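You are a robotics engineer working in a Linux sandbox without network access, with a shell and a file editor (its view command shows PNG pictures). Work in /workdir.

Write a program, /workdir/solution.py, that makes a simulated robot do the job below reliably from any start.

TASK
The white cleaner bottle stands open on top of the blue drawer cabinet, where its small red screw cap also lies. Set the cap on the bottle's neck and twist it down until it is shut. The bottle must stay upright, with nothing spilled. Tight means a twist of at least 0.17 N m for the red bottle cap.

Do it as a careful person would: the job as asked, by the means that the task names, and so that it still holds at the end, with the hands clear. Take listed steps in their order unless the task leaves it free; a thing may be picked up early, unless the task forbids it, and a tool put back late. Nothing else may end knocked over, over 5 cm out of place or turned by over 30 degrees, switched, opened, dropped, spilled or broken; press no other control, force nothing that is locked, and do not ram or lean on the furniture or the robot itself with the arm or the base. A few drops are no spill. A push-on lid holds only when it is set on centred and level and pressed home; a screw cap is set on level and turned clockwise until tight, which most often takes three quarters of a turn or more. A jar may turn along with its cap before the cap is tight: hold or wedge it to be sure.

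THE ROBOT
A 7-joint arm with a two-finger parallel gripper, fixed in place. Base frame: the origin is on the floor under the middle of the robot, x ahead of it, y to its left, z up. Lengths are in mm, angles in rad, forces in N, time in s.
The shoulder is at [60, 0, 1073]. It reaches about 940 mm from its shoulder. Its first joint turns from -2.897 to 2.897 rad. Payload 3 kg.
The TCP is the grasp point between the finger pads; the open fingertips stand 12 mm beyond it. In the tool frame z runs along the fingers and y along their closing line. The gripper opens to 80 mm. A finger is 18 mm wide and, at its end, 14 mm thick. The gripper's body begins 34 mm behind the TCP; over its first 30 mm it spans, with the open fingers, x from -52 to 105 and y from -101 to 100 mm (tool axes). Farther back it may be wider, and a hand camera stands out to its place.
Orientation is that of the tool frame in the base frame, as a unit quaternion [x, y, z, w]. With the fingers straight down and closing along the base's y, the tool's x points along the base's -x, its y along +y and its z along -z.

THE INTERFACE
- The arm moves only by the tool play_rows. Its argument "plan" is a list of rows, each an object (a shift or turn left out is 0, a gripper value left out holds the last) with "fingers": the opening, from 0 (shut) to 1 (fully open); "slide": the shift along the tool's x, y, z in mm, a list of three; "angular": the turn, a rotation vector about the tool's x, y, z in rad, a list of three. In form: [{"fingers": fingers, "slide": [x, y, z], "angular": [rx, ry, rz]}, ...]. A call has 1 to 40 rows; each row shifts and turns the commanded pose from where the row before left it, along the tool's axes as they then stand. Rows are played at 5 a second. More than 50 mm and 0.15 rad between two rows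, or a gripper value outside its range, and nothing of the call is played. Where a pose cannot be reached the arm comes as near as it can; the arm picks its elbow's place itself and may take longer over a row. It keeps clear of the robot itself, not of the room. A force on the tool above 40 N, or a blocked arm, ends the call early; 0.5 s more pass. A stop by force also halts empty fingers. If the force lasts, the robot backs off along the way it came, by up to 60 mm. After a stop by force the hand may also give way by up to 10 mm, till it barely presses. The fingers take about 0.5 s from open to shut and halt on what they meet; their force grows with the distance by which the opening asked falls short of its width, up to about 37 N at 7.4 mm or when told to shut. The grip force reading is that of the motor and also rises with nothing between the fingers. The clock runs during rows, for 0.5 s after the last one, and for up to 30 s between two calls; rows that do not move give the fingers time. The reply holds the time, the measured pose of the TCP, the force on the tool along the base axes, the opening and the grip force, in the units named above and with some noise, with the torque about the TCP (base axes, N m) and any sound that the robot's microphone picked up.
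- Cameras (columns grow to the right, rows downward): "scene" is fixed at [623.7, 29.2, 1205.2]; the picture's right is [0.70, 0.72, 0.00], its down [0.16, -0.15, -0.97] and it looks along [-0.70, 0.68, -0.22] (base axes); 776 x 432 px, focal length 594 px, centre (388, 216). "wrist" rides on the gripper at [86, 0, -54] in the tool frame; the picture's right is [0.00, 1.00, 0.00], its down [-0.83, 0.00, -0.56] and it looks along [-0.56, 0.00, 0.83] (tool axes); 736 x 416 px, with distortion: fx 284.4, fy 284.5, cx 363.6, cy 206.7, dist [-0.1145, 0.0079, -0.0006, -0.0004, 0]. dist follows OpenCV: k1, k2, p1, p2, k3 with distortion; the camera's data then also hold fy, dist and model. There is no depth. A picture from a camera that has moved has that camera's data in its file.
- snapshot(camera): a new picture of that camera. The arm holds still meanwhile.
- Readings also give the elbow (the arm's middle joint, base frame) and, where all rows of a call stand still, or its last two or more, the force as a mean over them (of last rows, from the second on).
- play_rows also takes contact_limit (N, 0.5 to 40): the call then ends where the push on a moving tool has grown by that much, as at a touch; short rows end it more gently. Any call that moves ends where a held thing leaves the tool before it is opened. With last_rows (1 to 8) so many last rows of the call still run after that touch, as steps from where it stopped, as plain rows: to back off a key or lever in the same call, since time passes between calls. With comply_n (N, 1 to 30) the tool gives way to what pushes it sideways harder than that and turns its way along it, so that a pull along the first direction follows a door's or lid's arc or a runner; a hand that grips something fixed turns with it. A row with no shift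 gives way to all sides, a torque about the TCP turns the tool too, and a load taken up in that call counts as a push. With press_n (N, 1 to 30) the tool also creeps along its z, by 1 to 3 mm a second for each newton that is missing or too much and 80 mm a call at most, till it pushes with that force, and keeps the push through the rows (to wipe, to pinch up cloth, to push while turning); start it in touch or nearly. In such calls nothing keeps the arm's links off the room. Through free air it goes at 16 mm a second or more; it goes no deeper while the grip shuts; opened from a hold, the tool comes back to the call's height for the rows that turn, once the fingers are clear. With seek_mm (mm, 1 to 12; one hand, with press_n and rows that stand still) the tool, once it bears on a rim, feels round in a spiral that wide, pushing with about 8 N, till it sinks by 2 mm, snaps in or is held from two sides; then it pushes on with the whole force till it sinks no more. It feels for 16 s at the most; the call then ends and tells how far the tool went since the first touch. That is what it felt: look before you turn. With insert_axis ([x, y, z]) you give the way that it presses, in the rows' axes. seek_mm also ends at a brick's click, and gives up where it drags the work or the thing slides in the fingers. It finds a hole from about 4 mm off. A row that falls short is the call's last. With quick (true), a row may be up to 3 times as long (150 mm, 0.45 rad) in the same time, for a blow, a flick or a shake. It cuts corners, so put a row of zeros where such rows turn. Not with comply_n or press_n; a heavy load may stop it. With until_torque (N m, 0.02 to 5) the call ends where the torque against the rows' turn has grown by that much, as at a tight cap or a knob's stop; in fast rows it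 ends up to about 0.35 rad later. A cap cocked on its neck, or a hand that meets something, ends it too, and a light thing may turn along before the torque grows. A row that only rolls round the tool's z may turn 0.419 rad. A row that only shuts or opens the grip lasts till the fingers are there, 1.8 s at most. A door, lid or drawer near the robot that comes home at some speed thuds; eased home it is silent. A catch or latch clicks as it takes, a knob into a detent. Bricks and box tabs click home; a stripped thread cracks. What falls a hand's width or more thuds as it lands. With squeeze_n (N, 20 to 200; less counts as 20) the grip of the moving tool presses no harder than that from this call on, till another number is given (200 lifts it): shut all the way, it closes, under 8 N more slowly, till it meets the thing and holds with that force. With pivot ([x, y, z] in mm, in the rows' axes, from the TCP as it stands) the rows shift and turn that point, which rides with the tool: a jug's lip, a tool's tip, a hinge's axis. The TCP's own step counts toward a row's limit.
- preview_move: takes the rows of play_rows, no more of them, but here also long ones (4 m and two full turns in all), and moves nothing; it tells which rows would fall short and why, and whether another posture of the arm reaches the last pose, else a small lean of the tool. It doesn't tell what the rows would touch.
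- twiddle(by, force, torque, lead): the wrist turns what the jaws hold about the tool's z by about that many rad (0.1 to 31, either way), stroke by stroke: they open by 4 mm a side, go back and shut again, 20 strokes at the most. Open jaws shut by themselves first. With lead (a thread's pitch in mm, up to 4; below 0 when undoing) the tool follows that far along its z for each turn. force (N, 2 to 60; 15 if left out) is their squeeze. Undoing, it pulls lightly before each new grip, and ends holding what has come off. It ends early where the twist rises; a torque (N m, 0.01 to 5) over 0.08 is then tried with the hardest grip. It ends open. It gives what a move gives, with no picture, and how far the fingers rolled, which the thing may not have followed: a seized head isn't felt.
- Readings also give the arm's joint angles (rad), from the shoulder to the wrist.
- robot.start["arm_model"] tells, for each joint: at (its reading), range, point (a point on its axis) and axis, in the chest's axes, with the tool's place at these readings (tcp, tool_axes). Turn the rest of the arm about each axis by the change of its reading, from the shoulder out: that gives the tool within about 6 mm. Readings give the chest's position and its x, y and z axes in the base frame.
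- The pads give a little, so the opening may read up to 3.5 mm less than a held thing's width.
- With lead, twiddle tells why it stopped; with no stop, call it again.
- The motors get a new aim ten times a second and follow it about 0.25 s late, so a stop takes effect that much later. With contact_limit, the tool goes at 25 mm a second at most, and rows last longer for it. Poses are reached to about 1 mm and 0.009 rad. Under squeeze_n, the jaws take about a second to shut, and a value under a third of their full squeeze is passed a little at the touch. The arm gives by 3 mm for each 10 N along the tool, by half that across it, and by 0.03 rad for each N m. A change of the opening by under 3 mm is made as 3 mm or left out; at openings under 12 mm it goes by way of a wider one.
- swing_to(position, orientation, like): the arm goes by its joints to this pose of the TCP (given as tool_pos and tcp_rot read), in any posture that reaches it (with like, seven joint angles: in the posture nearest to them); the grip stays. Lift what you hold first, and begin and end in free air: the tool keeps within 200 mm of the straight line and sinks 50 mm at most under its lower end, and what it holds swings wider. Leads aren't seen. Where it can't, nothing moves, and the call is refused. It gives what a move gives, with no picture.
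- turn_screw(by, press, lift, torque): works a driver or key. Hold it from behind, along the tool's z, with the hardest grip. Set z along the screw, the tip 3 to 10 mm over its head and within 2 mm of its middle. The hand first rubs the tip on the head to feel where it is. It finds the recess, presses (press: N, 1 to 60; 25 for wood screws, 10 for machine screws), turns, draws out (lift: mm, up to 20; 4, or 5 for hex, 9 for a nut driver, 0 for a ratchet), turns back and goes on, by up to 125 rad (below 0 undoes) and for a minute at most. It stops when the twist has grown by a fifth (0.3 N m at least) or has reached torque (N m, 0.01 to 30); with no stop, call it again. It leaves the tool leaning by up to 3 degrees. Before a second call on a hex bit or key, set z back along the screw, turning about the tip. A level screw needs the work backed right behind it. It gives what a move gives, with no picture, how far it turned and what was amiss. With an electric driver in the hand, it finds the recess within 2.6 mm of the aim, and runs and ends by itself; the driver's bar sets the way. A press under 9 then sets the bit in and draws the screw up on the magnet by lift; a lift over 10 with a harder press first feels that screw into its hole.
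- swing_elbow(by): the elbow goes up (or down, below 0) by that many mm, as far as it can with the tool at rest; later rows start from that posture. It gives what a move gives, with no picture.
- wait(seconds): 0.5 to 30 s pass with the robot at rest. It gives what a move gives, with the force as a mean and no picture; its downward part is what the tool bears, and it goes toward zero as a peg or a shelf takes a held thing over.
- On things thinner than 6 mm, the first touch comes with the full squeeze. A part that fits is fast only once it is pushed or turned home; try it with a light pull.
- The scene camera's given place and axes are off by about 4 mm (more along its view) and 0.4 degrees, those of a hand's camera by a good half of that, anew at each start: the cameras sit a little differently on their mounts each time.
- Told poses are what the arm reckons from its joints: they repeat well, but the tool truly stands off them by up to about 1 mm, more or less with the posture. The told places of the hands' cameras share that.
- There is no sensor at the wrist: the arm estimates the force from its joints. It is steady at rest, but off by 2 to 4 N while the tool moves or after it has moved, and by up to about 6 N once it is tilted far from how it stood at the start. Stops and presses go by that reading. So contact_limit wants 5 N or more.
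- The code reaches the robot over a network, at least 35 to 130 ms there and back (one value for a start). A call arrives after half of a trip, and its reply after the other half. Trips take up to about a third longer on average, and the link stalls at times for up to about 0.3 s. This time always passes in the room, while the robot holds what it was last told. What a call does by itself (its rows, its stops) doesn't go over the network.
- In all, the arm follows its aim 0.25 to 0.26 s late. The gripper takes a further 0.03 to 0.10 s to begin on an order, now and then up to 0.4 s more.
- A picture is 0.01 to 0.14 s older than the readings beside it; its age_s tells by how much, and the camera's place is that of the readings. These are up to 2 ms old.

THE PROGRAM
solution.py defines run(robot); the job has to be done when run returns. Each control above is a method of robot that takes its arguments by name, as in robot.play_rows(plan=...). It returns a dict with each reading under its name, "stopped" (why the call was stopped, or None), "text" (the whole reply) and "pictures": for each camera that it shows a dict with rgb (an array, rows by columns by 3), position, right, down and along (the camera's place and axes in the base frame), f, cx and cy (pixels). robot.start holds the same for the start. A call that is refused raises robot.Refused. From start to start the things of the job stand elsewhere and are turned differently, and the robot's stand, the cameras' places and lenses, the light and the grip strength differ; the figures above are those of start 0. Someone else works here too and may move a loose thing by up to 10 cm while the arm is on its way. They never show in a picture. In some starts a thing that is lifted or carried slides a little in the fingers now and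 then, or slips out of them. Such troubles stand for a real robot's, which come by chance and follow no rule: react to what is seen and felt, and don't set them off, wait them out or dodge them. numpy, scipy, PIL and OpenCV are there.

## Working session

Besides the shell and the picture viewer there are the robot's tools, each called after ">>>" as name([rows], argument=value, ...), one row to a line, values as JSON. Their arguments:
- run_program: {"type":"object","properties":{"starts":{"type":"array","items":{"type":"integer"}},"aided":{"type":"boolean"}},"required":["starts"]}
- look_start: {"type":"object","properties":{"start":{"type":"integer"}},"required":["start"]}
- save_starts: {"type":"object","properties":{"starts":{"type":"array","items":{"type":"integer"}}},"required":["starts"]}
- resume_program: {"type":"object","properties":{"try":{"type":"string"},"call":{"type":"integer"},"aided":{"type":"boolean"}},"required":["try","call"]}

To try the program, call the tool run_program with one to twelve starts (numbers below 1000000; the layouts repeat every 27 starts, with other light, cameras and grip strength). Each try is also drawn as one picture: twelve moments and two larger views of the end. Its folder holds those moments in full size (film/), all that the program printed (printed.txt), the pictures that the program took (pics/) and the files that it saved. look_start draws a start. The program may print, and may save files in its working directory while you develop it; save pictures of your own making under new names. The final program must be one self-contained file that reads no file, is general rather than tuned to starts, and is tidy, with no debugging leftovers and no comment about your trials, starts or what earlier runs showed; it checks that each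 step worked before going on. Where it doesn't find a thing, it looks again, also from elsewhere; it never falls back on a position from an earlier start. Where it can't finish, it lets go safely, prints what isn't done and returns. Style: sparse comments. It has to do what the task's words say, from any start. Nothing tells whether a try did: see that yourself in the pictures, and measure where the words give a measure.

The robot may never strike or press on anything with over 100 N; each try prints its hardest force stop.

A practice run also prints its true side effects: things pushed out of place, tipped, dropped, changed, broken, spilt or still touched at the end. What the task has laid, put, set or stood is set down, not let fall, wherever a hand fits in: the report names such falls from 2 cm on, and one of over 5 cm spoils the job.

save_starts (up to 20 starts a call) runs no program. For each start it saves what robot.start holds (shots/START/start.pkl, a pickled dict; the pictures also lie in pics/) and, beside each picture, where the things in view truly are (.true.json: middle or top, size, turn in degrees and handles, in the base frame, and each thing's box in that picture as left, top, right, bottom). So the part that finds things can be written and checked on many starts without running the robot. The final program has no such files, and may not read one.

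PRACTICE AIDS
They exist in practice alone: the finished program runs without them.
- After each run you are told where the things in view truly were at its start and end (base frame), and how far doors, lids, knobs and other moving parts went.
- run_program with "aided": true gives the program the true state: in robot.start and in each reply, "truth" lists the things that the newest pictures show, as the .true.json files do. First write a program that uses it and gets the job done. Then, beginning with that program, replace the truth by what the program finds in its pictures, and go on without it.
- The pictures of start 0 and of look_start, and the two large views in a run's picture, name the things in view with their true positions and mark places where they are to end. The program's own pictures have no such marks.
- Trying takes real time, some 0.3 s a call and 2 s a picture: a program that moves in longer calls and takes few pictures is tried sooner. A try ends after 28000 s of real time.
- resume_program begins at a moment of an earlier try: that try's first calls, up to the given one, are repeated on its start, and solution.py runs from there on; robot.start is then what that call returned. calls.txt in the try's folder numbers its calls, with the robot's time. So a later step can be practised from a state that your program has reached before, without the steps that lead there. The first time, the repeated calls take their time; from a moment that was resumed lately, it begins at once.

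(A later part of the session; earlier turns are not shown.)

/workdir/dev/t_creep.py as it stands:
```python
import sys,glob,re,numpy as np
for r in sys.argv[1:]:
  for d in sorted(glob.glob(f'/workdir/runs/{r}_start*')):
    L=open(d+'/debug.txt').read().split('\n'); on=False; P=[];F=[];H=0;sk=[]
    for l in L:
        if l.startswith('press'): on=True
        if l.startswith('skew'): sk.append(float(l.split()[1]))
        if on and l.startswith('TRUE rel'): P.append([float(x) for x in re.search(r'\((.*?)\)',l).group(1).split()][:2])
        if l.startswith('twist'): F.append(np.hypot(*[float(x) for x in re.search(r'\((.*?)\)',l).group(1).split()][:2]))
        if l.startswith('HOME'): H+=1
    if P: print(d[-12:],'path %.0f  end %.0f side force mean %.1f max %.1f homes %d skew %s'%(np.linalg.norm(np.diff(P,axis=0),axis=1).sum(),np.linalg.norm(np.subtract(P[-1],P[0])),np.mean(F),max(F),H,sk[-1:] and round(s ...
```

>>> run_program(starts=[346,348,349,353,359,360,363,364,365,366,367,368], aided=true)

```text
start 346: the program ran to its end; ended at 278 s after 164 calls; force stops 0; side effects: none; picture: runs/047_start346/film.png
truly, at the start (base frame, mm): cleaner bottle middle [59.0, 769.0, 874.0], turned -157.0 degrees; red bottle cap middle [115.0, 670.0, 808.0], turned 0.0 degrees; blue wiping cloth middle [292.0, 482.0, 801.0], its own corners [[166.0, 360.0, 801.0], [405.0, 355.0, 802.0], [412.0, 597.0, 801.0], [173.0, 601.0, 801.0]], 100% lying open; steel dish middle [235.0, 770.0, 825.0], turned 0.0 degrees; sponge middle [-90.0, 580.0, 736.0]
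truly, at the end (base frame, mm): cleaner bottle middle [76.0, 768.0, 874.0], turned 153.0 degrees; red bottle cap middle [76.0, 768.0, 944.0], turned 112.0 degrees; steel dish middle [235.0, 770.0, 825.0], turned 0.0 degrees; tub lid middle [-90.0, 750.0, 776.0], turned 0.0 degrees; parts tub middle [-90.0, 750.0, 749.0], turned 0.0 degrees; label printer plug middle [-90.0, 925.0, 753.0], turned 0.0 degrees; sponge middle [-90.0, 580.0, 736.0]
truly, parts that move: print button slides from 0 (shut) to 3 (open) mm: -0 at the start, -0 to -0 on the way, -0 at the end; label printer lid turns from 0 (shut) to 100 (open) degrees: -0 at the start, -0 to -0 on the way, -0 at the end
The cap is on the bottle and tight, at about 0.23 N m.

start 348: the program ran to its end; ended at 281 s after 167 calls; force stops 0; side effects: none; picture: runs/047_start348/film.png
truly, at the start (base frame, mm): cleaner bottle middle [337.0, 383.0, 874.0], turned -168.0 degrees; steel dish middle [293.0, 477.0, 825.0], turned -135.0 degrees; red bottle cap middle [308.0, 633.0, 808.0], turned -135.0 degrees
truly, at the end (base frame, mm): cleaner bottle middle [332.0, 386.0, 874.0], turned 169.0 degrees; red bottle cap middle [332.0, 386.0, 944.0], turned 130.0 degrees; steel dish middle [293.0, 477.0, 825.0], turned -135.0 degrees
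The cap is on the bottle and tight, at about 0.22 N m.

start 349: the program ran to its end; ended at 329 s after 192 calls; force stops 0; side effects: none; picture: runs/047_start349/film.png
truly, at the start (base frame, mm): cleaner bottle middle [120.0, 721.0, 874.0], turned 154.0 degrees; blue wiping cloth middle [292.0, 482.0, 801.0], its own corners [[166.0, 360.0, 801.0], [405.0, 355.0, 802.0], [412.0, 597.0, 801.0], [173.0, 601.0, 801.0]], 100% lying open; red bottle cap middle [228.0, 670.0, 808.0], turned 0.0 degrees
truly, at the end (base frame, mm): cleaner bottle middle [121.0, 717.0, 874.0], turned 132.0 degrees; red bottle cap middle [121.0, 717.0, 944.0], turned -152.0 degrees; steel dish middle [348.0, 770.0, 825.0], turned 0.0 degrees; tub lid middle [-90.0, 750.0, 776.0], turned 0.0 degrees; blue wiping cloth middle [292.0, 482.0, 801.0], its own corners [[166.0, 360.0, 801.0], [405.0, 355.0, 802.0], [412.0, 597.0, 801.0], [173.0, 601.0, 801.0]], 100% lying open; parts tub middle [-90.0, 750.0, 749.0], turned 0.0 degrees
The cap is on the bottle and tight, at about 0.19 N m.

start 353: the program ran to its end; ended at 235 s after 134 calls; force stops 0; side effects: none; picture: runs/047_start353/film.png
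truly, at the start (base frame, mm): cleaner bottle middle [203.0, 692.0, 874.0], turned -136.0 degrees
truly, at the end (base frame, mm): cleaner bottle middle [202.0, 697.0, 874.0], turned -159.0 degrees; red bottle cap middle [202.0, 697.0, 944.0], turned -142.0 degrees; steel dish middle [220.0, 812.0, 825.0], turned 0.0 degrees; blue wiping cloth middle [242.0, 482.0, 801.0], its own corners [[116.0, 360.0, 801.0], [355.0, 355.0, 802.0], [362.0, 597.0, 801.0], [123.0, 601.0, 801.0]], 100% lying open
truly, parts that move: top cabinet drawer slides from 0 (shut) to 420 (open) mm: 0 at the start, 0 to 0 on the way, 0 at the end
The cap is on the bottle and tight, at about 0.25 N m.

start 359: the program ran to its end; ended at 247 s after 149 calls; force stops 0; side effects: none; picture: runs/047_start359/film.png
truly, at the start (base frame, mm): cleaner bottle middle [239.0, 758.0, 874.0], turned -155.0 degrees; sponge middle [-90.0, 580.0, 736.0]; job card middle [-270.0, 590.0, 720.0], turned -3.0 degrees; flux remover spray button middle [-435.0, 670.0, 862.0], slid to -0.0 (shut 0.0, open 3.0); tub lid middle [-90.0, 750.0, 776.0], turned 0.0 degrees; blue ink pad middle [-215.0, 690.0, 726.0], turned 0.0 degrees; print button middle [-307.0, 750.0, 784.0], slid to -0.0 (shut 0.0, open 3.0)
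truly, at the end (base frame, mm): cleaner bottle middle [241.0, 761.0, 874.0], turned -177.0 degrees; red bottle cap middle [241.0, 761.0, 944.0], turned 126.0 degrees; steel dish middle [432.0, 770.0, 825.0], turned 0.0 degrees; blue wiping cloth middle [292.0, 482.0, 801.0], its own corners [[166.0, 360.0, 801.0], [405.0, 355.0, 802.0], [412.0, 597.0, 801.0], [173.0, 601.0, 801.0]], 100% lying open
truly, parts that move: flux remover spray button slides from 0 (shut) to 3 (open) mm: -0 at the start, -0 to -0 on the way, -0 at the end; print button slides from 0 (shut) to 3 (open) mm: -0 at the start, -0 to -0 on the way, -0 at the end; top cabinet drawer slides from 0 (shut) to 420 (open) mm: 0 at the start, 0 to 0 on the way, 0 at the end
The cap is on the bottle and tight, at about 0.19 N m.

start 360: the program ran to its end; ended at 279 s after 165 calls; force stops 0; side effects: none; picture: runs/047_start360/film.png
truly, at the start (base frame, mm): cleaner bottle middle [287.0, 745.0, 874.0], turned -122.0 degrees
truly, at the end (base frame, mm): cleaner bottle middle [291.0, 745.0, 874.0], turned -161.0 degrees; red bottle cap middle [291.0, 745.0, 944.0], turned 115.0 degrees; steel dish middle [220.0, 843.0, 825.0], turned 0.0 degrees; blue wiping cloth middle [242.0, 482.0, 801.0], its own corners [[116.0, 360.0, 801.0], [355.0, 355.0, 802.0], [362.0, 597.0, 801.0], [123.0, 601.0, 801.0]], 100% lying open
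truly, parts that move: top cabinet drawer slides from 0 (shut) to 420 (open) mm: 0 at the start, 0 to 0 on the way, 0 at the end
The cap is on the bottle and tight, at about 0.22 N m.

start 363: the program ran to its end; ended at 367 s after 225 calls; force stops 2, the hardest at 40 N; side effects: none; picture: runs/047_start363/film.png
truly, at the start (base frame, mm): cleaner bottle middle [425.0, 402.0, 874.0], turned -147.0 degrees; steel dish middle [396.0, 509.0, 825.0], turned -135.0 degrees
truly, at the end (base frame, mm): cleaner bottle middle [414.0, 409.0, 874.0], turned 175.0 degrees; red bottle cap middle [414.0, 409.0, 944.0], turned -169.0 degrees; steel dish middle [396.0, 509.0, 825.0], turned -135.0 degrees
The cap is on the bottle and tight, at about 0.24 N m.

start 364: the program ran to its end; ended at 380 s after 232 calls; force stops 0; side effects: none; picture: runs/047_start364/film.png
truly, at the start (base frame, mm): cleaner bottle middle [205.0, 734.0, 874.0], turned 85.0 degrees; blue wiping cloth middle [292.0, 482.0, 801.0], its own corners [[166.0, 360.0, 801.0], [405.0, 355.0, 802.0], [412.0, 597.0, 801.0], [173.0, 601.0, 801.0]], 100% lying open; red bottle cap middle [306.0, 670.0, 808.0], turned 0.0 degrees
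truly, at the end (base frame, mm): cleaner bottle middle [206.0, 737.0, 874.0], turned 28.0 degrees; red bottle cap middle [206.0, 737.0, 944.0], turned -175.0 degrees; steel dish middle [426.0, 770.0, 825.0], turned 0.0 degrees; blue wiping cloth middle [292.0, 482.0, 801.0], its own corners [[166.0, 360.0, 801.0], [405.0, 355.0, 802.0], [412.0, 597.0, 801.0], [173.0, 601.0, 801.0]], 100% lying open
truly, parts that move: top cabinet drawer slides from 0 (shut) to 420 (open) mm: 0 at the start, 0 to 0 on the way, 0 at the end
The cap is on the bottle and tight, at about 0.19 N m.

start 365: the program ran to its end; ended at 246 s after 137 calls; force stops 0; side effects: none; picture: runs/047_start365/film.png
truly, at the start (base frame, mm): cleaner bottle middle [241.0, 650.0, 874.0], turned 179.0 degrees; blue wiping cloth middle [242.0, 482.0, 801.0], its own corners [[116.0, 360.0, 801.0], [355.0, 355.0, 802.0], [362.0, 597.0, 801.0], [123.0, 601.0, 801.0]], 100% lying open; red bottle cap middle [153.0, 670.0, 808.0], turned 0.0 degrees
truly, at the end (base frame, mm): cleaner bottle middle [246.0, 650.0, 874.0], turned 156.0 degrees; red bottle cap middle [246.0, 650.0, 944.0], turned -144.0 degrees; steel dish middle [273.0, 770.0, 825.0], turned 0.0 degrees; blue wiping cloth middle [242.0, 482.0, 801.0], its own corners [[116.0, 360.0, 801.0], [355.0, 355.0, 802.0], [362.0, 597.0, 801.0], [123.0, 601.0, 801.0]], 100% lying open
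truly, parts that move: top cabinet drawer slides from 0 (shut) to 420 (open) mm: 0 at the start, 0 to 0 on the way, 0 at the end
The cap is on the bottle and tight, at about 0.25 N m.

start 366: the program ran to its end; ended at 279 s after 160 calls; force stops 1, the hardest at 40 N; side effects: none; picture: runs/047_start366/film.png
truly, at the start (base frame, mm): cleaner bottle middle [90.0, 643.0, 874.0], turned -4.0 degrees; blue wiping cloth middle [242.0, 482.0, 801.0], its own corners [[116.0, 360.0, 801.0], [355.0, 355.0, 802.0], [362.0, 597.0, 801.0], [123.0, 601.0, 801.0]], 100% lying open
truly, at the end (base frame, mm): cleaner bottle middle [95.0, 639.0, 874.0], turned -47.0 degrees; red bottle cap middle [95.0, 639.0, 944.0], turned 42.0 degrees; blue wiping cloth middle [242.0, 482.0, 801.0], its own corners [[116.0, 360.0, 801.0], [355.0, 355.0, 802.0], [362.0, 597.0, 801.0], [123.0, 601.0, 801.0]], 100% lying open; steel dish middle [344.0, 770.0, 825.0], turned 0.0 degrees; tub lid middle [-140.0, 750.0, 776.0], turned 0.0 degrees
truly, parts that move: top cabinet drawer slides from 0 (shut) to 420 (open) mm: 0 at the start, 0 to 0 on the way, 0 at the end
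The cap is on the bottle and tight, at about 0.22 N m.

start 367: the program ran to its end; ended at 247 s after 138 calls; force stops 0; side effects: none; picture: runs/047_start367/film.png
truly, at the start (base frame, mm): cleaner bottle middle [147.0, 683.0, 874.0], turned 103.0 degrees; sponge middle [-90.0, 580.0, 736.0]
truly, at the end (base frame, mm): cleaner bottle middle [148.0, 680.0, 874.0], turned 82.0 degrees; red bottle cap middle [148.0, 680.0, 944.0], turned 54.0 degrees; steel dish middle [384.0, 770.0, 825.0], turned 0.0 degrees; blue wiping cloth middle [292.0, 482.0, 801.0], its own corners [[166.0, 360.0, 801.0], [405.0, 355.0, 802.0], [412.0, 597.0, 801.0], [173.0, 601.0, 801.0]], 100% lying open; tub lid middle [-90.0, 750.0, 776.0], turned 0.0 degrees
truly, parts that move: top cabinet drawer slides from 0 (shut) to 420 (open) mm: 0 at the start, 0 to 0 on the way, 0 at the end
The cap is on the bottle and tight, at about 0.23 N m.

start 368: the program ran to its end; ended at 250 s after 150 calls; force stops 0; side effects: none; picture: runs/047_start368/film.png
truly, at the start (base frame, mm): cleaner bottle middle [144.0, 703.0, 874.0], turned 95.0 degrees; blue wiping cloth middle [292.0, 482.0, 801.0], its own corners [[166.0, 360.0, 801.0], [405.0, 355.0, 802.0], [412.0, 597.0, 801.0], [173.0, 601.0, 801.0]], 100% lying open; red bottle cap middle [203.0, 670.0, 808.0], turned 0.0 degrees
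truly, at the end (base frame, mm): cleaner bottle middle [146.0, 705.0, 874.0], turned 72.0 degrees; red bottle cap middle [146.0, 705.0, 944.0], turned 54.0 degrees; steel dish middle [323.0, 770.0, 825.0], turned 0.0 degrees; blue wiping cloth middle [292.0, 482.0, 801.0], its own corners [[166.0, 360.0, 801.0], [405.0, 355.0, 802.0], [412.0, 597.0, 801.0], [173.0, 601.0, 801.0]], 100% lying open; tub lid middle [-90.0, 750.0, 776.0], turned 0.0 degrees; parts tub middle [-90.0, 750.0, 749.0], turned 0.0 degrees
truly, parts that move: top cabinet drawer slides from 0 (shut) to 420 (open) mm: 0 at the start, 0 to 0 on the way, 0 at the end
The cap is on the bottle and tight, at about 0.21 N m.
```

```bash
cd /workdir; python dev/sum.py 047; python dev/t_creep.py 047; ls runs | tail -15; wc -l dev/p_*.py
```

```text
start346 G t16 H [B@101s>77,768 t0] | | g.02/.34 (215) g.02/.74 (232) g.00/.49 (248) g.19/.60 (260) g.25/.25 (262) g.12/.26 (263) g.23/.38 (263) H | OK 0.23 N m.
start348 G t14 | | g.05/.21 (230) | g.10/.56 (246) g.22/.73 (262) g.24/.30 (262) g.22/.54 (263) H | OK 0.22 N m.
start349 G t15 | | g.02/.58 (231) g.10/1.04 (248) g.18/1.88 (256) | g.20/.72 (260) g.19/.38 (263) | OK 0.19 N m.
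start353 G t14 | | g.02/.45 (224) g.01/.32 (241) g.18/.13 (257) g.22/.10 (262) g.25/.37 (263) | OK 0.25 N m.
start359 G t15 | | g.01/.20 (229) g.05/.12 (245) g.21/.40 (258) g.22/.86 (262) g.19/.84 (262) | OK 0.19 N m.
start360 G t16 | | g.02/.21 (216) g.03/.42 (233) g.12/.41 (249) g.25/.50 (261) g.23/.36 (262) g.22/.73 (264) H | OK 0.22 N m.
start363 G t14 H [B@82s>417,409 t0] | | STOP( stopped in row 4: the force on the tool pass) g.03/.47 (216) | g.12/.58 (233) STOP( stopped in row 4: the force on the tool pass) g.09/.60 (249) g.21/.87 (260) g.14/.73 (262) g.21/1.38 (262) | g.24/.82 (262) | OK 0.24 N m.
start364 G t14 | | g.02/1.04 (211) g.02/.37 (229) g.04/.21 (246) g.06/1.40 (257) H | g.20/1.28 (260) | g.21/.92 (261) g.19/.76 (260) | OK 0.19 N m.
start365 G t15 | | g.00/.22 (226) g.04/.22 (243) g.22/.28 (259) g.20/.55 (262) g.25/1.04 (263) | OK 0.25 N m.
start366 G t16 | | g.02/.08 (214) g.02/.29 (232) g.09/.67 (248) g.19/.97 (260) g.28/.82 (260) g.22/.91 (261) | OK 0.22 N m.
start367 G t15 | | g.02/.40 (229) g.05/.45 (245) g.22/.45 (261) g.20/.45 (261) g.23/.34 (263) | OK 0.23 N m.
start368 G t14 | | g.02/.26 (228) g.02/.16 (245) g.18/.10 (258) g.24/.64 (262) g.21/1.12 (263) H | OK 0.21 N m.
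047_start346 path 26  end 14 side force mean 2.4 max 5.4 homes 2 skew 0.46
047_start348 path 13  end 3 side force mean 1.4 max 3.0 homes 1 skew 1.16
047_start349 path 10  end 3 side force mean 1.9 max 4.2 homes 0 skew 1.18
047_start353 path 3  end 2 side force mean 1.9 max 3.6 homes 0 skew -1.54
047_start359 path 4  end 4 side force mean 1.9 max 3.3 homes 0 skew -0.84
047_start360 path 15  end 1 side force mean 3.2 max 5.8 homes 1 skew 0.86
047_start363 path 22  end 11 side force mean 2.2 max 3.4 homes 1 skew 1.1
047_start364 path 27  end 5 side force mean 2.4 max 5.0 homes 1 skew 1.4
047_start365 path 7  end 2 side force mean 1.9 max 2.9 homes 0 skew -0.13
047_start366 path 9  end 4 side force mean 2.6 max 4.0 homes 0 skew 1.3
047_start367 path 4  end 3 side force mean 2.0 max 3.1 homes 0 skew 0.74
047_start368 path 15  end 3 side force mean 2.4 max 4.4 homes 1 skew 0.83
046_start366
046_start367
046_start368
047_start346
047_start348
047_start349
047_start353
047_start359
047_start360
047_start363
047_start364
047_start365
047_start366
047_start367
047_start368
   105 dev/p_arm.py
    38 dev/p_dbg.py
   145 dev/p_fit.py
   139 dev/p_fit_v4.py
    28 dev/p_flip.py
    69 dev/p_head.py
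   690 dev/p_job.py
   476 dev/p_job_v1.py
   577 dev/p_job_v2.py
   606 dev/p_job_v3.py
   624 dev/p_job_v4.py
   646 dev/p_job_v5.py
   687 dev/p_job_v6.py
    11 dev/p_neck.py
    28 dev/p_shift.py
   179 dev/p_vis.py
     7 dev/p_weak.py
  5055 total
```

```bash
cd /workdir; python dev/t_creep.py 046; python dev/sum.py 046; cat runs/047_start363/printed.txt; cat runs/047_start364/printed.txt
```

```text
046_start333 path 3  end 1 side force mean 1.8 max 3.0 homes 0 skew []
046_start362 path 19  end 8 side force mean 2.3 max 3.4 homes 1 skew []
046_start363 path 19  end 13 side force mean 2.7 max 4.9 homes 1 skew []
046_start364 path 7  end 3 side force mean 1.7 max 3.4 homes 0 skew []
046_start365 path 8  end 4 side force mean 2.3 max 4.3 homes 0 skew []
046_start366 path 11  end 1 side force mean 2.6 max 5.6 homes 1 skew []
046_start367 path 3  end 1 side force mean 1.6 max 3.7 homes 0 skew []
046_start368 path 13  end 2 side force mean 2.2 max 5.1 homes 1 skew []
start333 G t15 | | | | WEAK | g.03/.29 (232) g.10/.35 (249) g.26/.96 (263) STOP( stopped in row 10: the force on the tool pas) g.29/.40 (263) g.24/.14 (264) | OK 0.24 N m.
start362 G t15 | | H [B@118s>115,739 t0] | | g.02/1.08 (233) g.08/.28 (249) g.19/.83 (263) g.20/1.25 (263) | g.27/.57 (263) | OK 0.27 N m.
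start363 G t24 t24 t15 | | H [B@126s>420,409 t0] | | g-.05/1.27 (237) | g.09/.45 (253) g.18/.93 (262) g.14/.74 (261) g.21/.36 (263) g.25/.26 (263) | OK 0.25 N m.
start364 G t23 t24 t23 t24 t24 t14 | | | | g.01/.33 (229) g.07/.24 (246) g.18/.52 (261) g.24/.82 (262) g.20/.65 (263) | OK 0.20 N m.
start365 G s t23 t14 | | | | g.03/.22 (219) g.04/.17 (237) g.14/.56 (253) g.21/.16 (259) g.24/.18 (262) g.25/.48 (262) | OK 0.25 N m.
start366 G t24 t23 t24 t23 t23 t24 t23 t23 t14 [B@123s>96,653 t0] | | | | g.02/.54 (230) g-.17/.20 (247) g.18/.46 (259) g.24/.54 (261) g.21/.25 (262) H | OK 0.21 N m.
start367 G t23 t24 t24 t24 t24 t24 t14 | | | | g.01/.44 (231) g.07/.32 (247) g.26/.17 (262) g.21/.33 (263) g.31/.50 (264) | OK 0.31 N m.
start368 G t24 t14 | | | | g.03/.31 (235) g.11/.29 (251) g.18/.82 (262) g.26/.30 (264) g.23/.81 (265) H | OK 0.23 N m.
The cap is on the bottle and tight, at about 0.24 N m.
The cap is on the bottle and tight, at about 0.19 N m.
```

```bash
cd /workdir; cat dev/p_head.py dev/p_arm.py; sed -n 1,330p dev/p_job.py
```

```text
"""Sets the red screw cap on the cleaner bottle and twists it tight. Lengths in mm, base frame."""
import collections
import itertools

import cv2
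import numpy as np
from scipy import ndimage
from scipy.optimize import least_squares
from scipy.spatial.transform import Rotation

UP = np.array([0.0, 0.0, 1.0])
SIDEWAYS = 50 * np.eye(3)[:2]
SHOULDER = np.array([60.0, 0.0, 1073.0])
MAST = np.array([-150.0, 170.0])

TOP = 800.0
CABINET = np.array([516.0, 616.0])
HOUSING = np.array([143.0, 363.0])  # its corner from the cabinet's middle; it runs left and back

# (radius, height) of the round things, and the level of their middles
CAP, CAP_LEVEL = (15.0, 16.0), TOP + 8
RING, RING_LEVEL = (14.8, 2.0), TOP + 131
BOTTLE = (28.0, 148.0)
DISH = (46.0, 50.0)
CLOTH = 2.5

# Heights of the cap's middle over the ring, and of the TCP over the cap's middle
ON_RIM, SEATED, SHUT, GRIP = 24.7, 15.2, 12.5, 6.0
TRAVEL = TOP + 200
OPEN, NARROW = 0.6, 0.26

WRISTS = np.arange(-3.2, 1.55, 0.1)
TILTS = np.radians([0, -8, 8, -14, 14, -20, 20, -25, 28, 36])
TILT_RANGE = np.radians([-28, 50])
STROKE = 1.9
FREE_TURN = 3.6
LIGHT_PRESS, PRESS = 14.0, 35.0
TIGHT = 0.18


def unit(vector):
    return vector / np.linalg.norm(vector, axis=-1, keepdims=True)


def turn(vector):
    return Rotation.from_rotvec(vector).as_matrix()


def bearing(angle):
    return np.array([np.cos(angle), np.sin(angle), 0.0])


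def block(xs, ys, zs, spacing=9.0):
    """Points on the surface of a box."""
    axes = [np.linspace(low, high, int((high - low) / spacing) + 2) for low, high in (xs, ys, zs)]
    points = np.array(list(itertools.product(*axes)))
    return points[((points == points.min(0)) | (points == points.max(0))).any(1)]


def circle(centre, axis, radius, count=72):
    u = unit(np.cross(axis, np.eye(3)[np.argmin(abs(axis))]))
    angles = np.linspace(0, 2 * np.pi, count, endpoint=False)[:, None]
    return centre + radius * (np.cos(angles) * u + np.sin(angles) * np.cross(axis, u))


def fingers(gap):
    """Outline points of the two fingers in the tool frame."""
    one = np.vstack([block((-10, 10), (0, 15), (-10, 12)), block((-11, 11), (8, 32), (-34, -26))]) + [0, gap / 2, 0]
    return one, one * [1, -1, 1]


def azimuth(point):
    """Bearing from the shoulder, with the cut on the side away from the mast."""
    angle = np.arctan2(point[1] - SHOULDER[1], point[0] - SHOULDER[0])
    return (angle + np.pi / 2) % (2 * np.pi) - np.pi / 2


def yaw_for(point, wrist):
    """Yaw that puts the last joint near `wrist`; at 0 the camera is on the robot's side."""
    return azimuth(point) + np.pi - wrist


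def attitude(yaw, tilt=0.0):
    """Fingers down, closing line level; a positive tilt raises the camera."""
    return turn(yaw * UP) @ np.diag([1.0, -1.0, -1.0]) @ turn([0.0, tilt, 0.0])


def at_level(pose, level):
    return np.r_[pose[0][:2], level], pose[1], pose[2]


class Arm:
    """Poses are (place, yaw, tilt); the yaw is unwrapped, so it also tells the way round."""

    def __init__(self, robot):
        self.robot = robot
        self.state = robot.start

    @property
    def place(self):
        return np.array(self.state["tool_pos"], float)

    @property
    def axes(self):
        return Rotation.from_quat(self.state["tcp_rot"]).as_matrix()

    @property
    def pose(self):
        axes = self.axes
        yaw = np.arctan2(axes[0, 1], -axes[1, 1])
        near = yaw_for(self.place, self.state["joint angles"][6])
        return self.place, near + (yaw - near + np.pi) % (2 * np.pi) - np.pi, np.arcsin(axes[2, 0])

    @property
    def load(self):
        return self.state["wrist_force"][2]

    @property
    def holding(self):
        return 24 < self.state["finger_gap"] < 34

    def rows(self, poses, step=35.0, swing=0.13):
        rows, last, axes = [], self.pose, self.axes
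        for pose in poses:
            shift = pose[0] - last[0]
            angle = np.hypot(pose[1] - last[1], pose[2] - last[2])
            count = int(max(np.linalg.norm(shift) / step, angle / swing)) + 1
            for part in np.arange(1, count + 1) / count:
                after = attitude(last[1] + part * (pose[1] - last[1]), last[2] + part * (pose[2] - last[2]))
                rows.append({"slide": (shift / count @ axes).tolist(),
                             "angular": Rotation.from_matrix(axes.T @ after).as_rotvec().tolist()})
                axes = after
            last = pose
        return rows

    def play(self, rows, **options):
        """Returns whether all rows ran in full."""
        for first in range(0, len(rows), 40):
            self.state = self.robot.play_rows(plan=rows[first:first + 40], **options)
            if self.state["stopped"] or "out of reach" in self.state["text"]:
                return False
        return True

    def move(self, *poses, step=35.0, **options):
        return self.play(self.rows(poses, step) + [{}], **options)

    def settle(self, pose):
        """Corrects the place, always arriving from above so that the joints' play stays the same."""
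        for _ in range(5):
            self.move(at_level(pose, pose[0][2] + 4), pose, step=3.0)
            debug("settle", self.place - pose[0], self.pose[1] - pose[1], self.pose[2] - pose[2], self.axes[2, 1])
            if np.linalg.norm((pose[0] - self.place)[:2]) < 0.35:
                break

    def grip(self, opening, **options):
        self.play([{"fingers": opening}, {}], **options)

    def ease_open(self):
        """Lets the grip fade before the fingers part, as a sudden release kicks what they held."""
        self.play([row for opening in (0.3, 0.34, 0.38, 0.42, OPEN) for row in ({"fingers": opening}, {}, {})])

    def wait(self, seconds):
        self.state = self.robot.wait(seconds=seconds)

    def can_reach(self, *poses):
        return "would fall short" not in self.robot.preview_move(plan=self.rows(poses, 200.0, 0.8))

    def leave_mast(self):
        """If the forearm lies behind the robot's mast, takes the hand round the mast's inner side."""
        elbow, wrist = np.array(self.robot.start["arm_model"]["point"])[3:5, :2]
        along, offset = unit(wrist - elbow), MAST - elbow
        if along @ offset > 0 and along[0] * offset[1] - along[1] * offset[0] < 55:
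            self.move(*[(np.r_[MAST, 1190] + 190 * bearing(angle), 3.7, 0.0)
                        for angle in np.radians(np.arange(135, 391, 22.5))])


def hand_points(gap):
    parts = [*fingers(gap),
             block((-23, 23), (-102, 102), (-85, -34), 14), block((-33, 33), (-102, 108), (-104, -80), 14),
             block((-53, -22), (-23, 23), (-86, -43), 12),
             block((70, 108), (-22, 22), (-88, -46), 12), block((25, 75), (-12, 12), (-105, -70), 14)]
    parts += [circle(np.array([0, 0, -z]), UP, 50 if z < 150 else 66, 20) for z in range(100, 301, 25)]
    parts += [circle(np.array([-42, -42, -z]), UP, 32, 14) for z in (105, 130, 155)]
    return np.vstack(parts)


HAND = hand_points(80 * OPEN)


def lowest(tilt):
    """The lowest level of the TCP at which the hand stays clear of the cabinet."""
    return TOP + (np.where(HAND[:, 2] < -20, 5.0, 2.6) - HAND @ attitude(0.0, tilt)[2]).max()


def tip_grasp(centre, yaw, tilt):
    """The pose that takes a fallen cap near the fingertips, or as low as the hand can go."""
    place = centre - 7.5 * attitude(yaw, tilt)[:, 2]
    return np.r_[place[:2], max(place[2], lowest(tilt))], yaw, tilt


def wrist_joint(pose):
    """Roughly where the joint behind the hand is, and its axis."""
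    along = attitude(*pose[1:])[:, 2]
    flange = pose[0] - 207 * along
    axis = unit(np.cross(along, SHOULDER - flange))
    return flange + 88 * np.cross(axis, along), axis


def cylinder_distance(points, centre, radius, top):
    aside, above = np.linalg.norm(points[:, :2] - centre[:2], axis=1) - radius, points[:, 2] - top
    return (np.hypot(np.maximum(aside, 0), np.maximum(above, 0)) + np.minimum(np.maximum(aside, above), 0)).min()


def in_reach(pose):
    """Whether the wrist stays within the arm's length, at the pose and lifted from it."""
    return all(np.linalg.norm(wrist_joint(at_level(pose, level))[0] - SHOULDER) < 700 for level in (pose[0][2], TRAVEL))


def lean(axis, yaw):
    """How far the hand has to tilt to stand an axis upright."""
    return np.arctan2(axis @ bearing(yaw), axis[2])


class NeckSearch:
    """The odds of where, about its reckoned place, the cap will drop on the neck."""

    def __init__(self, yaw):
        self.offsets = grid((0, 0), yaw, (12, 5), 0.25, 0).reshape(-1, 3)
        self.along, across, _ = (self.offsets @ turn(yaw * UP)).T
        self.odds = np.exp(-np.hypot(self.along / 1.5, across / 0.5))
        self.hint = 1.0

    def chances(self, offset):
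        return np.exp(-np.sum((self.offsets - offset)[:, :2] ** 2, 1) ** 2)

    def aim(self):
        return max(self.offsets, key=lambda offset: self.chances(offset) @ (self.odds * self.hint))

    def missed(self, offset, sight):
        """A cap on the rim that seems too low or high is nearer to the camera, or farther, than was thought."""
        self.odds *= 1 - 0.95 * self.chances(offset)
        slope = sight[2] / np.linalg.norm(sight[:2])
        self.hint = 0.03 + np.exp(-((offset[2] - ON_RIM - slope * self.along) / 0.7) ** 2)
        debug("miss", offset, slope, (offset[2] - ON_RIM) / slope)


class Unfinished(Exception):
    pass


class Job:
    def __init__(self, robot):
        self.robot, self.arm = robot, Arm(robot)
        self.mount = np.zeros(6)
        self.overviews, self.things, self.dishes = [], [], []
        self.cabinet = self.cap = self.ring = None
        self.held = None  # the cap's middle in the tool frame
        self.level_tilt = 0.0  # the tool's tilt that holds it upright
        self.border = 0.3  # how much larger the held cap looks than it is
        self.skew = 0.0  # where along the closing line the fingers meet
        self.free_load = 0.0
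        self.home = None  # where the bottle is kept once the cap is on
        self.weak_grip = False

    # Looking

    def snapshot(self):
        view = View(self.robot.snapshot(camera="wrist")["pictures"]["wrist"], self.mount)
        for finger in fingers(self.arm.state["finger_gap"]):
            view.hidden |= view.mask(self.arm.place + finger @ self.arm.axes.T, 8)
        return view

    def note(self, view, fit, thing, size, level, tolerance):
        """Adds a sighting to `thing`, or starts a new one if it lies elsewhere now."""
        debug("note", size, fit.centre, fit.axis, len(fit.planes), fit.border, fit.error, thing and thing.centre)
        sight = view.told_place - fit.centre
        tolerance += sight @ sight / max(sight[2], 20) / 130
        if thing is None or np.linalg.norm(fit.centre - thing.centre) > tolerance or abs(fit.axis @ thing.axis) < 0.9:
            debug("NEW THING", size, fit.centre, fit.axis, fit.error, thing and thing.centre)
            thing = Thing(size, level, fit.centre, fit.axis)
        if not thing.sightings:
            self.things.append(thing)
        thing.sightings.append((view, fit))
        return thing

    def look_for_cap(self, view, tolerance):
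        if view.told_place[2] > TRAVEL - 10:
            self.overviews.append(view)
        guess, score = self.cabinet.spot_cap([view])
        fit = self.cap and trace_cap(view, self.cap.centre, self.cap.axis)
        if not fit and score > 35:
            fit = trace_loose_cap(view, guess, self.cap.axis if self.cap else UP - 2 * bearing(azimuth(guess)))
        if fit:
            self.cap = self.note(view, fit, self.cap, CAP, resting_level(fit.axis), tolerance)
            self.cap.axis = resting_axis(top_end(view, fit.centre, fit.axis))
        return bool(fit)

    def look_for_ring(self, view, tolerance):
        cover = self.cap and self.cap.centre if self.held is None else self.cap_centre()
        guess, score = self.cabinet.spot_ring([view], cover)
        fit = self.ring and (score > 7 or self.held is not None) and trace_ring(view, self.ring.centre)
        if not fit and score > 7:
            fit = trace_ring(view, guess)
        if not fit or unit(view.told_place - fit.centre)[2] < 0.35:  # seen edge-on, its distance is uncertain
            return False
        self.ring = self.note(view, fit, self.ring, RING, RING_LEVEL, tolerance)
        return True

    def look(self, view=None, tolerance=3.0):
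        """Updates the cap on the cabinet and the bottle; returns which of the two were seen."""
        view = view or self.snapshot()
        seen = self.held is None and self.look_for_cap(view, tolerance), self.look_for_ring(view, tolerance)
        adjust(self.mount, self.things)
        debug("look", self.mount, self.cap and self.cap.centre, self.ring and self.ring.centre)
        return seen

    def find_cabinet(self):
        guesses = [guess for picture in self.robot.start["pictures"].values()
                   for guess in cap_guesses(View(picture, np.zeros(6)))]
        angles = [azimuth(centre) for _, centre in sorted(guesses, key=lambda guess: guess[0])[:2]]
        angles += [min(azimuth(self.arm.place), 1.5) - offset for offset in (0.0, 0.6)]
        self.arm.leave_mast()
        for angle in angles:
            place = np.r_[SHOULDER[:2], 1200] + 380 * bearing(angle)
            pose = (place, self.arm.pose[1], 0.0)
            if not (self.arm.can_reach(pose) and self.arm.move(pose)):
                continue
            views = []
            for wrist in (0.7, 0.0, -0.7):
                self.arm.move((place, yaw_for(place, wrist), 0.0))
                views.append(self.snapshot())
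            cabinet = Cabinet(views, place + 270 * bearing(angle))
            if cabinet.score > 0.6:
                self.cabinet = cabinet
                for view in views:
                    self.look(view, tolerance=12.0)
                return
        raise Unfinished("the cabinet was not found")

    def stand_over(self, point, level, wrist):
        place = self.open_spot(point, level)
        self.travel((place, yaw_for(place, wrist), 0.0))

    def search(self, found):
        """Looks down on the cabinet from further places until `found` holds."""
        for offset in [(0, 100), (-150, 150), (150, 150), (0, -100), (0, 250), (-150, -100), (150, -100)]:
            for wrist in (0.9, -0.9):
                if found():
                    return True
                self.stand_over(self.cabinet.middle + self.cabinet.axes @ [*offset, 0], 1090, wrist)
                self.look(tolerance=12.0)
        return found()

    def calibrate(self):
        """Views the bottle's ring from three sides, which tells how the camera sits on the hand."""
        if not self.search(lambda: self.ring is not None):
            raise Unfinished("the bottle was not found")
        sightings = []
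        for wrist in (-1.0, 0.0, 1.0, 0.4, -0.6, -1.6, -0.2):
            self.stand_over(self.ring.centre, 1025, wrist)
            if self.look(tolerance=12.0)[1]:
                sightings.append(self.ring)
            if sightings.count(self.ring) >= 3:
                return
        raise Unfinished("the bottle's neck could not be made out")

    def find_ring(self):
        old, count = self.ring, len(self.ring.sightings)
        if not self.search(lambda: self.ring is not old or len(old.sightings) > count):
            raise Unfinished("the bottle was lost from view")

    def find_dish(self):
        """The hand keeps clear both of where the dish stood at first and of where it was seen last."""
        spots = [self.cabinet.spot_dish(views) for views in (self.overviews[:6], self.overviews[-5:])]
        debug("dish", spots)
        self.dishes = [centre for centre, score in spots if score > 0.08]

    # Moving about

    def open_spot(self, point, level):
        """The nearest place where the upright hand can turn freely."""
        place = np.r_[point[:2], level]
        place -= max(self.cabinet.local(place)[1] - HOUSING[1] + 135, 0) * self.cabinet.axes[:, 1]
        return place - max(np.linalg.norm((place - SHOULDER)[:2]) - 745, 0) * bearing(azimuth(place))

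    def way(self, pose):
        """Waypoints to a pose above the things, turning the hand only where it has room."""
        place, yaw, tilt = self.arm.pose
        place[2] = max(place[2], TRAVEL)
        if abs(pose[1] - yaw) + abs(pose[2] - tilt) < 0.15 and np.linalg.norm((pose[0] - place)[:2]) < 20:
            return [pose]
        return [(self.open_spot(place, place[2]), yaw, 0.0), (self.open_spot(pose[0], pose[0][2]), pose[1], 0.0), pose]

    def rise(self):
        return self.arm.place[2] > TRAVEL - 3 or self.arm.move(at_level(self.arm.pose, TRAVEL), step=20.0)

    def travel(self, pose):
        return self.rise() and self.arm.move(*self.way(pose), step=35.0 if self.held is None else 20.0)

    def clearance(self, pose):
        """The least distance of hand and wrist to the housing and, on a straight way down, to the things."""
        joint, axis = wrist_joint(pose)
        wrist = np.vstack([circle(joint + side * axis, axis, 55, 16) for side in range(-90, 91, 30)])
        points = np.vstack([pose[0] + HAND @ attitude(*pose[1:]).T, wrist])
        distances = [self.cabinet.housing_distance(points).min(), wrist[:, 2].min() - TOP - 30]
        if pose[0][2] < RING_LEVEL:
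            distances += [cylinder_distance(points, self.ring.centre, BOTTLE[0], TOP + 124),
                          cylinder_distance(points, self.ring.centre, RING[0], TOP + BOTTLE[1])]
            distances += [cylinder_distance(points, dish, DISH[0] + 4, TOP + DISH[1]) for dish in self.dishes]
        return min(distances)

    def first_reachable(self, options):
        """The cheapest of the (cost, pose) options that the arm can get to."""
        for cost, pose in sorted(options, key=lambda option: option[0])[:25]:
            debug("option", cost, pose, self.clearance(pose))
            if self.arm.can_reach(*self.way(at_level(pose, TRAVEL)), pose):
                return pose
        return None

    def stroke(self, tilt):
        """The yaw from which the hand can turn clockwise on the bottle, and how far."""
        place = self.ring.centre + (SHUT + GRIP) * UP
        poses = [(place, yaw, tilt) for yaw in yaw_for(place, WRISTS)]
        labels, count = ndimage.label([in_reach(pose) and self.clearance(pose) > 12 for pose in poses])
        if not count:
            return None, 0.0
        free = WRISTS[labels == np.bincount(labels)[1:].argmax() + 1]
        first = np.clip(-STROKE / 2 - 0.2, free[0], max(free[-1] - STROKE, free[0]))
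        return yaw_for(place, first), min(free[-1] - first, STROKE)

    def tilt_costs(self):
        spans = {tilt: self.stroke(tilt)[1] for tilt in TILTS}
        return {tilt: 25 * abs(tilt) + 15 * max(1.3 - span, 0) for tilt, span in spans.items() if span > 0.3}

    # Fetching the cap

    def upright_grasps(self):
        """Grasps whose tilt also suits the turning on the bottle, each with its cost."""
        for tilt, cost in self.tilt_costs().items():
            place = np.r_[self.cap.centre[:2], max(CAP_LEVEL + GRIP, lowest(tilt))]
            for yaw in yaw_for(place, WRISTS):
                yield cost, (place, yaw, tilt)

    def righting_grasps(self):
        """Grasps of a fallen cap, costed by how far from upright it would be once the hand has tilted."""
        centre, axis = self.cap.centre, self.cap.axis
        yaws = yaw_for(centre, WRISTS)
        if not axis[2]:
            heading = np.arctan2(axis[1], axis[0]) + np.pi * np.arange(-1, 5)
            yaws = heading[(heading > yaws.min()) & (heading < yaws.max())]
        for yaw, tilt in itertools.product(yaws, np.r_[TILTS, TILT_RANGE[0], 0.78]):
            gain = TILT_RANGE[1] - tilt if axis[2] or lean(axis, yaw) > 0 else tilt - TILT_RANGE[0]
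            cost = 4 * tilt - (60 if axis[2] else 20) * gain  # a low camera sees which end is open
            yield cost, tip_grasp(centre, yaw, tilt)

    def plan_grasp(self):
        options = []
        for cost, pose in self.upright_grasps() if self.cap.axis[2] > 0 else self.righting_grasps():
            room = self.clearance(pose) if in_reach(pose) else 0
            bottle_unseen = (self.ring.centre - pose[0]) @ bearing(pose[1]) > 40
            if room > 3:
                cost += 200 / min(room, 25) + abs(pose[1] - yaw_for(pose[0], -0.4)) + 3 * bottle_unseen
                options.append((cost, pose))
        return self.first_reachable(options)

    def pick(self):
        """One go at grasping the cap; gives up early if something does not lie as it was planned for."""
        if not self.search(lambda: self.cap is not None):
            raise Unfinished("the cap was not found on the cabinet")
        self.find_dish()
        self.rise()
        cap, axis, ring, pose = self.cap, self.cap.axis, self.ring, self.plan_grasp()
        if pose is None:
            debug("NO ROOM")
            self.cap = None
            return False
        offset, level = pose[0] - cap.centre, pose[0][2] + CLOTH * self.cabinet.has_cloth(cap.centre)
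        self.travel(at_level(pose, TRAVEL))
        self.arm.grip(OPEN)
        for height in (45.0, 0.0):
            if not self.look()[0]:
                self.cap = None
            self.find_dish()
            if self.cap is not cap or cap.axis @ axis < 0.98 or self.ring is not ring or self.clearance(pose) < 1:
                return False
            if not self.arm.move(at_level((cap.centre + offset, *pose[1:]), level + height), step=5.0, contact_limit=8):
                return False
        return self.grip_standing() if axis[2] > 0 else self.close_on(cap.centre, cap.axis)

    def close_on(self, centre, axis):
        """Shuts the fingers, which centres the cap between them."""
        self.arm.grip(0.0)
        self.cap = None
        if not self.arm.holding:
            self.arm.grip(OPEN)
            return False
        self.hold(centre, axis)
        self.held[1] = self.skew
        debug("held", self.held, self.arm.state["finger_gap"])
        return True

    def grip_standing(self):
        """Grips the upright cap; the pictures before and after tell how it shifted as the fingers shut."""
        cap, before = self.cap, self.snapshot()
```

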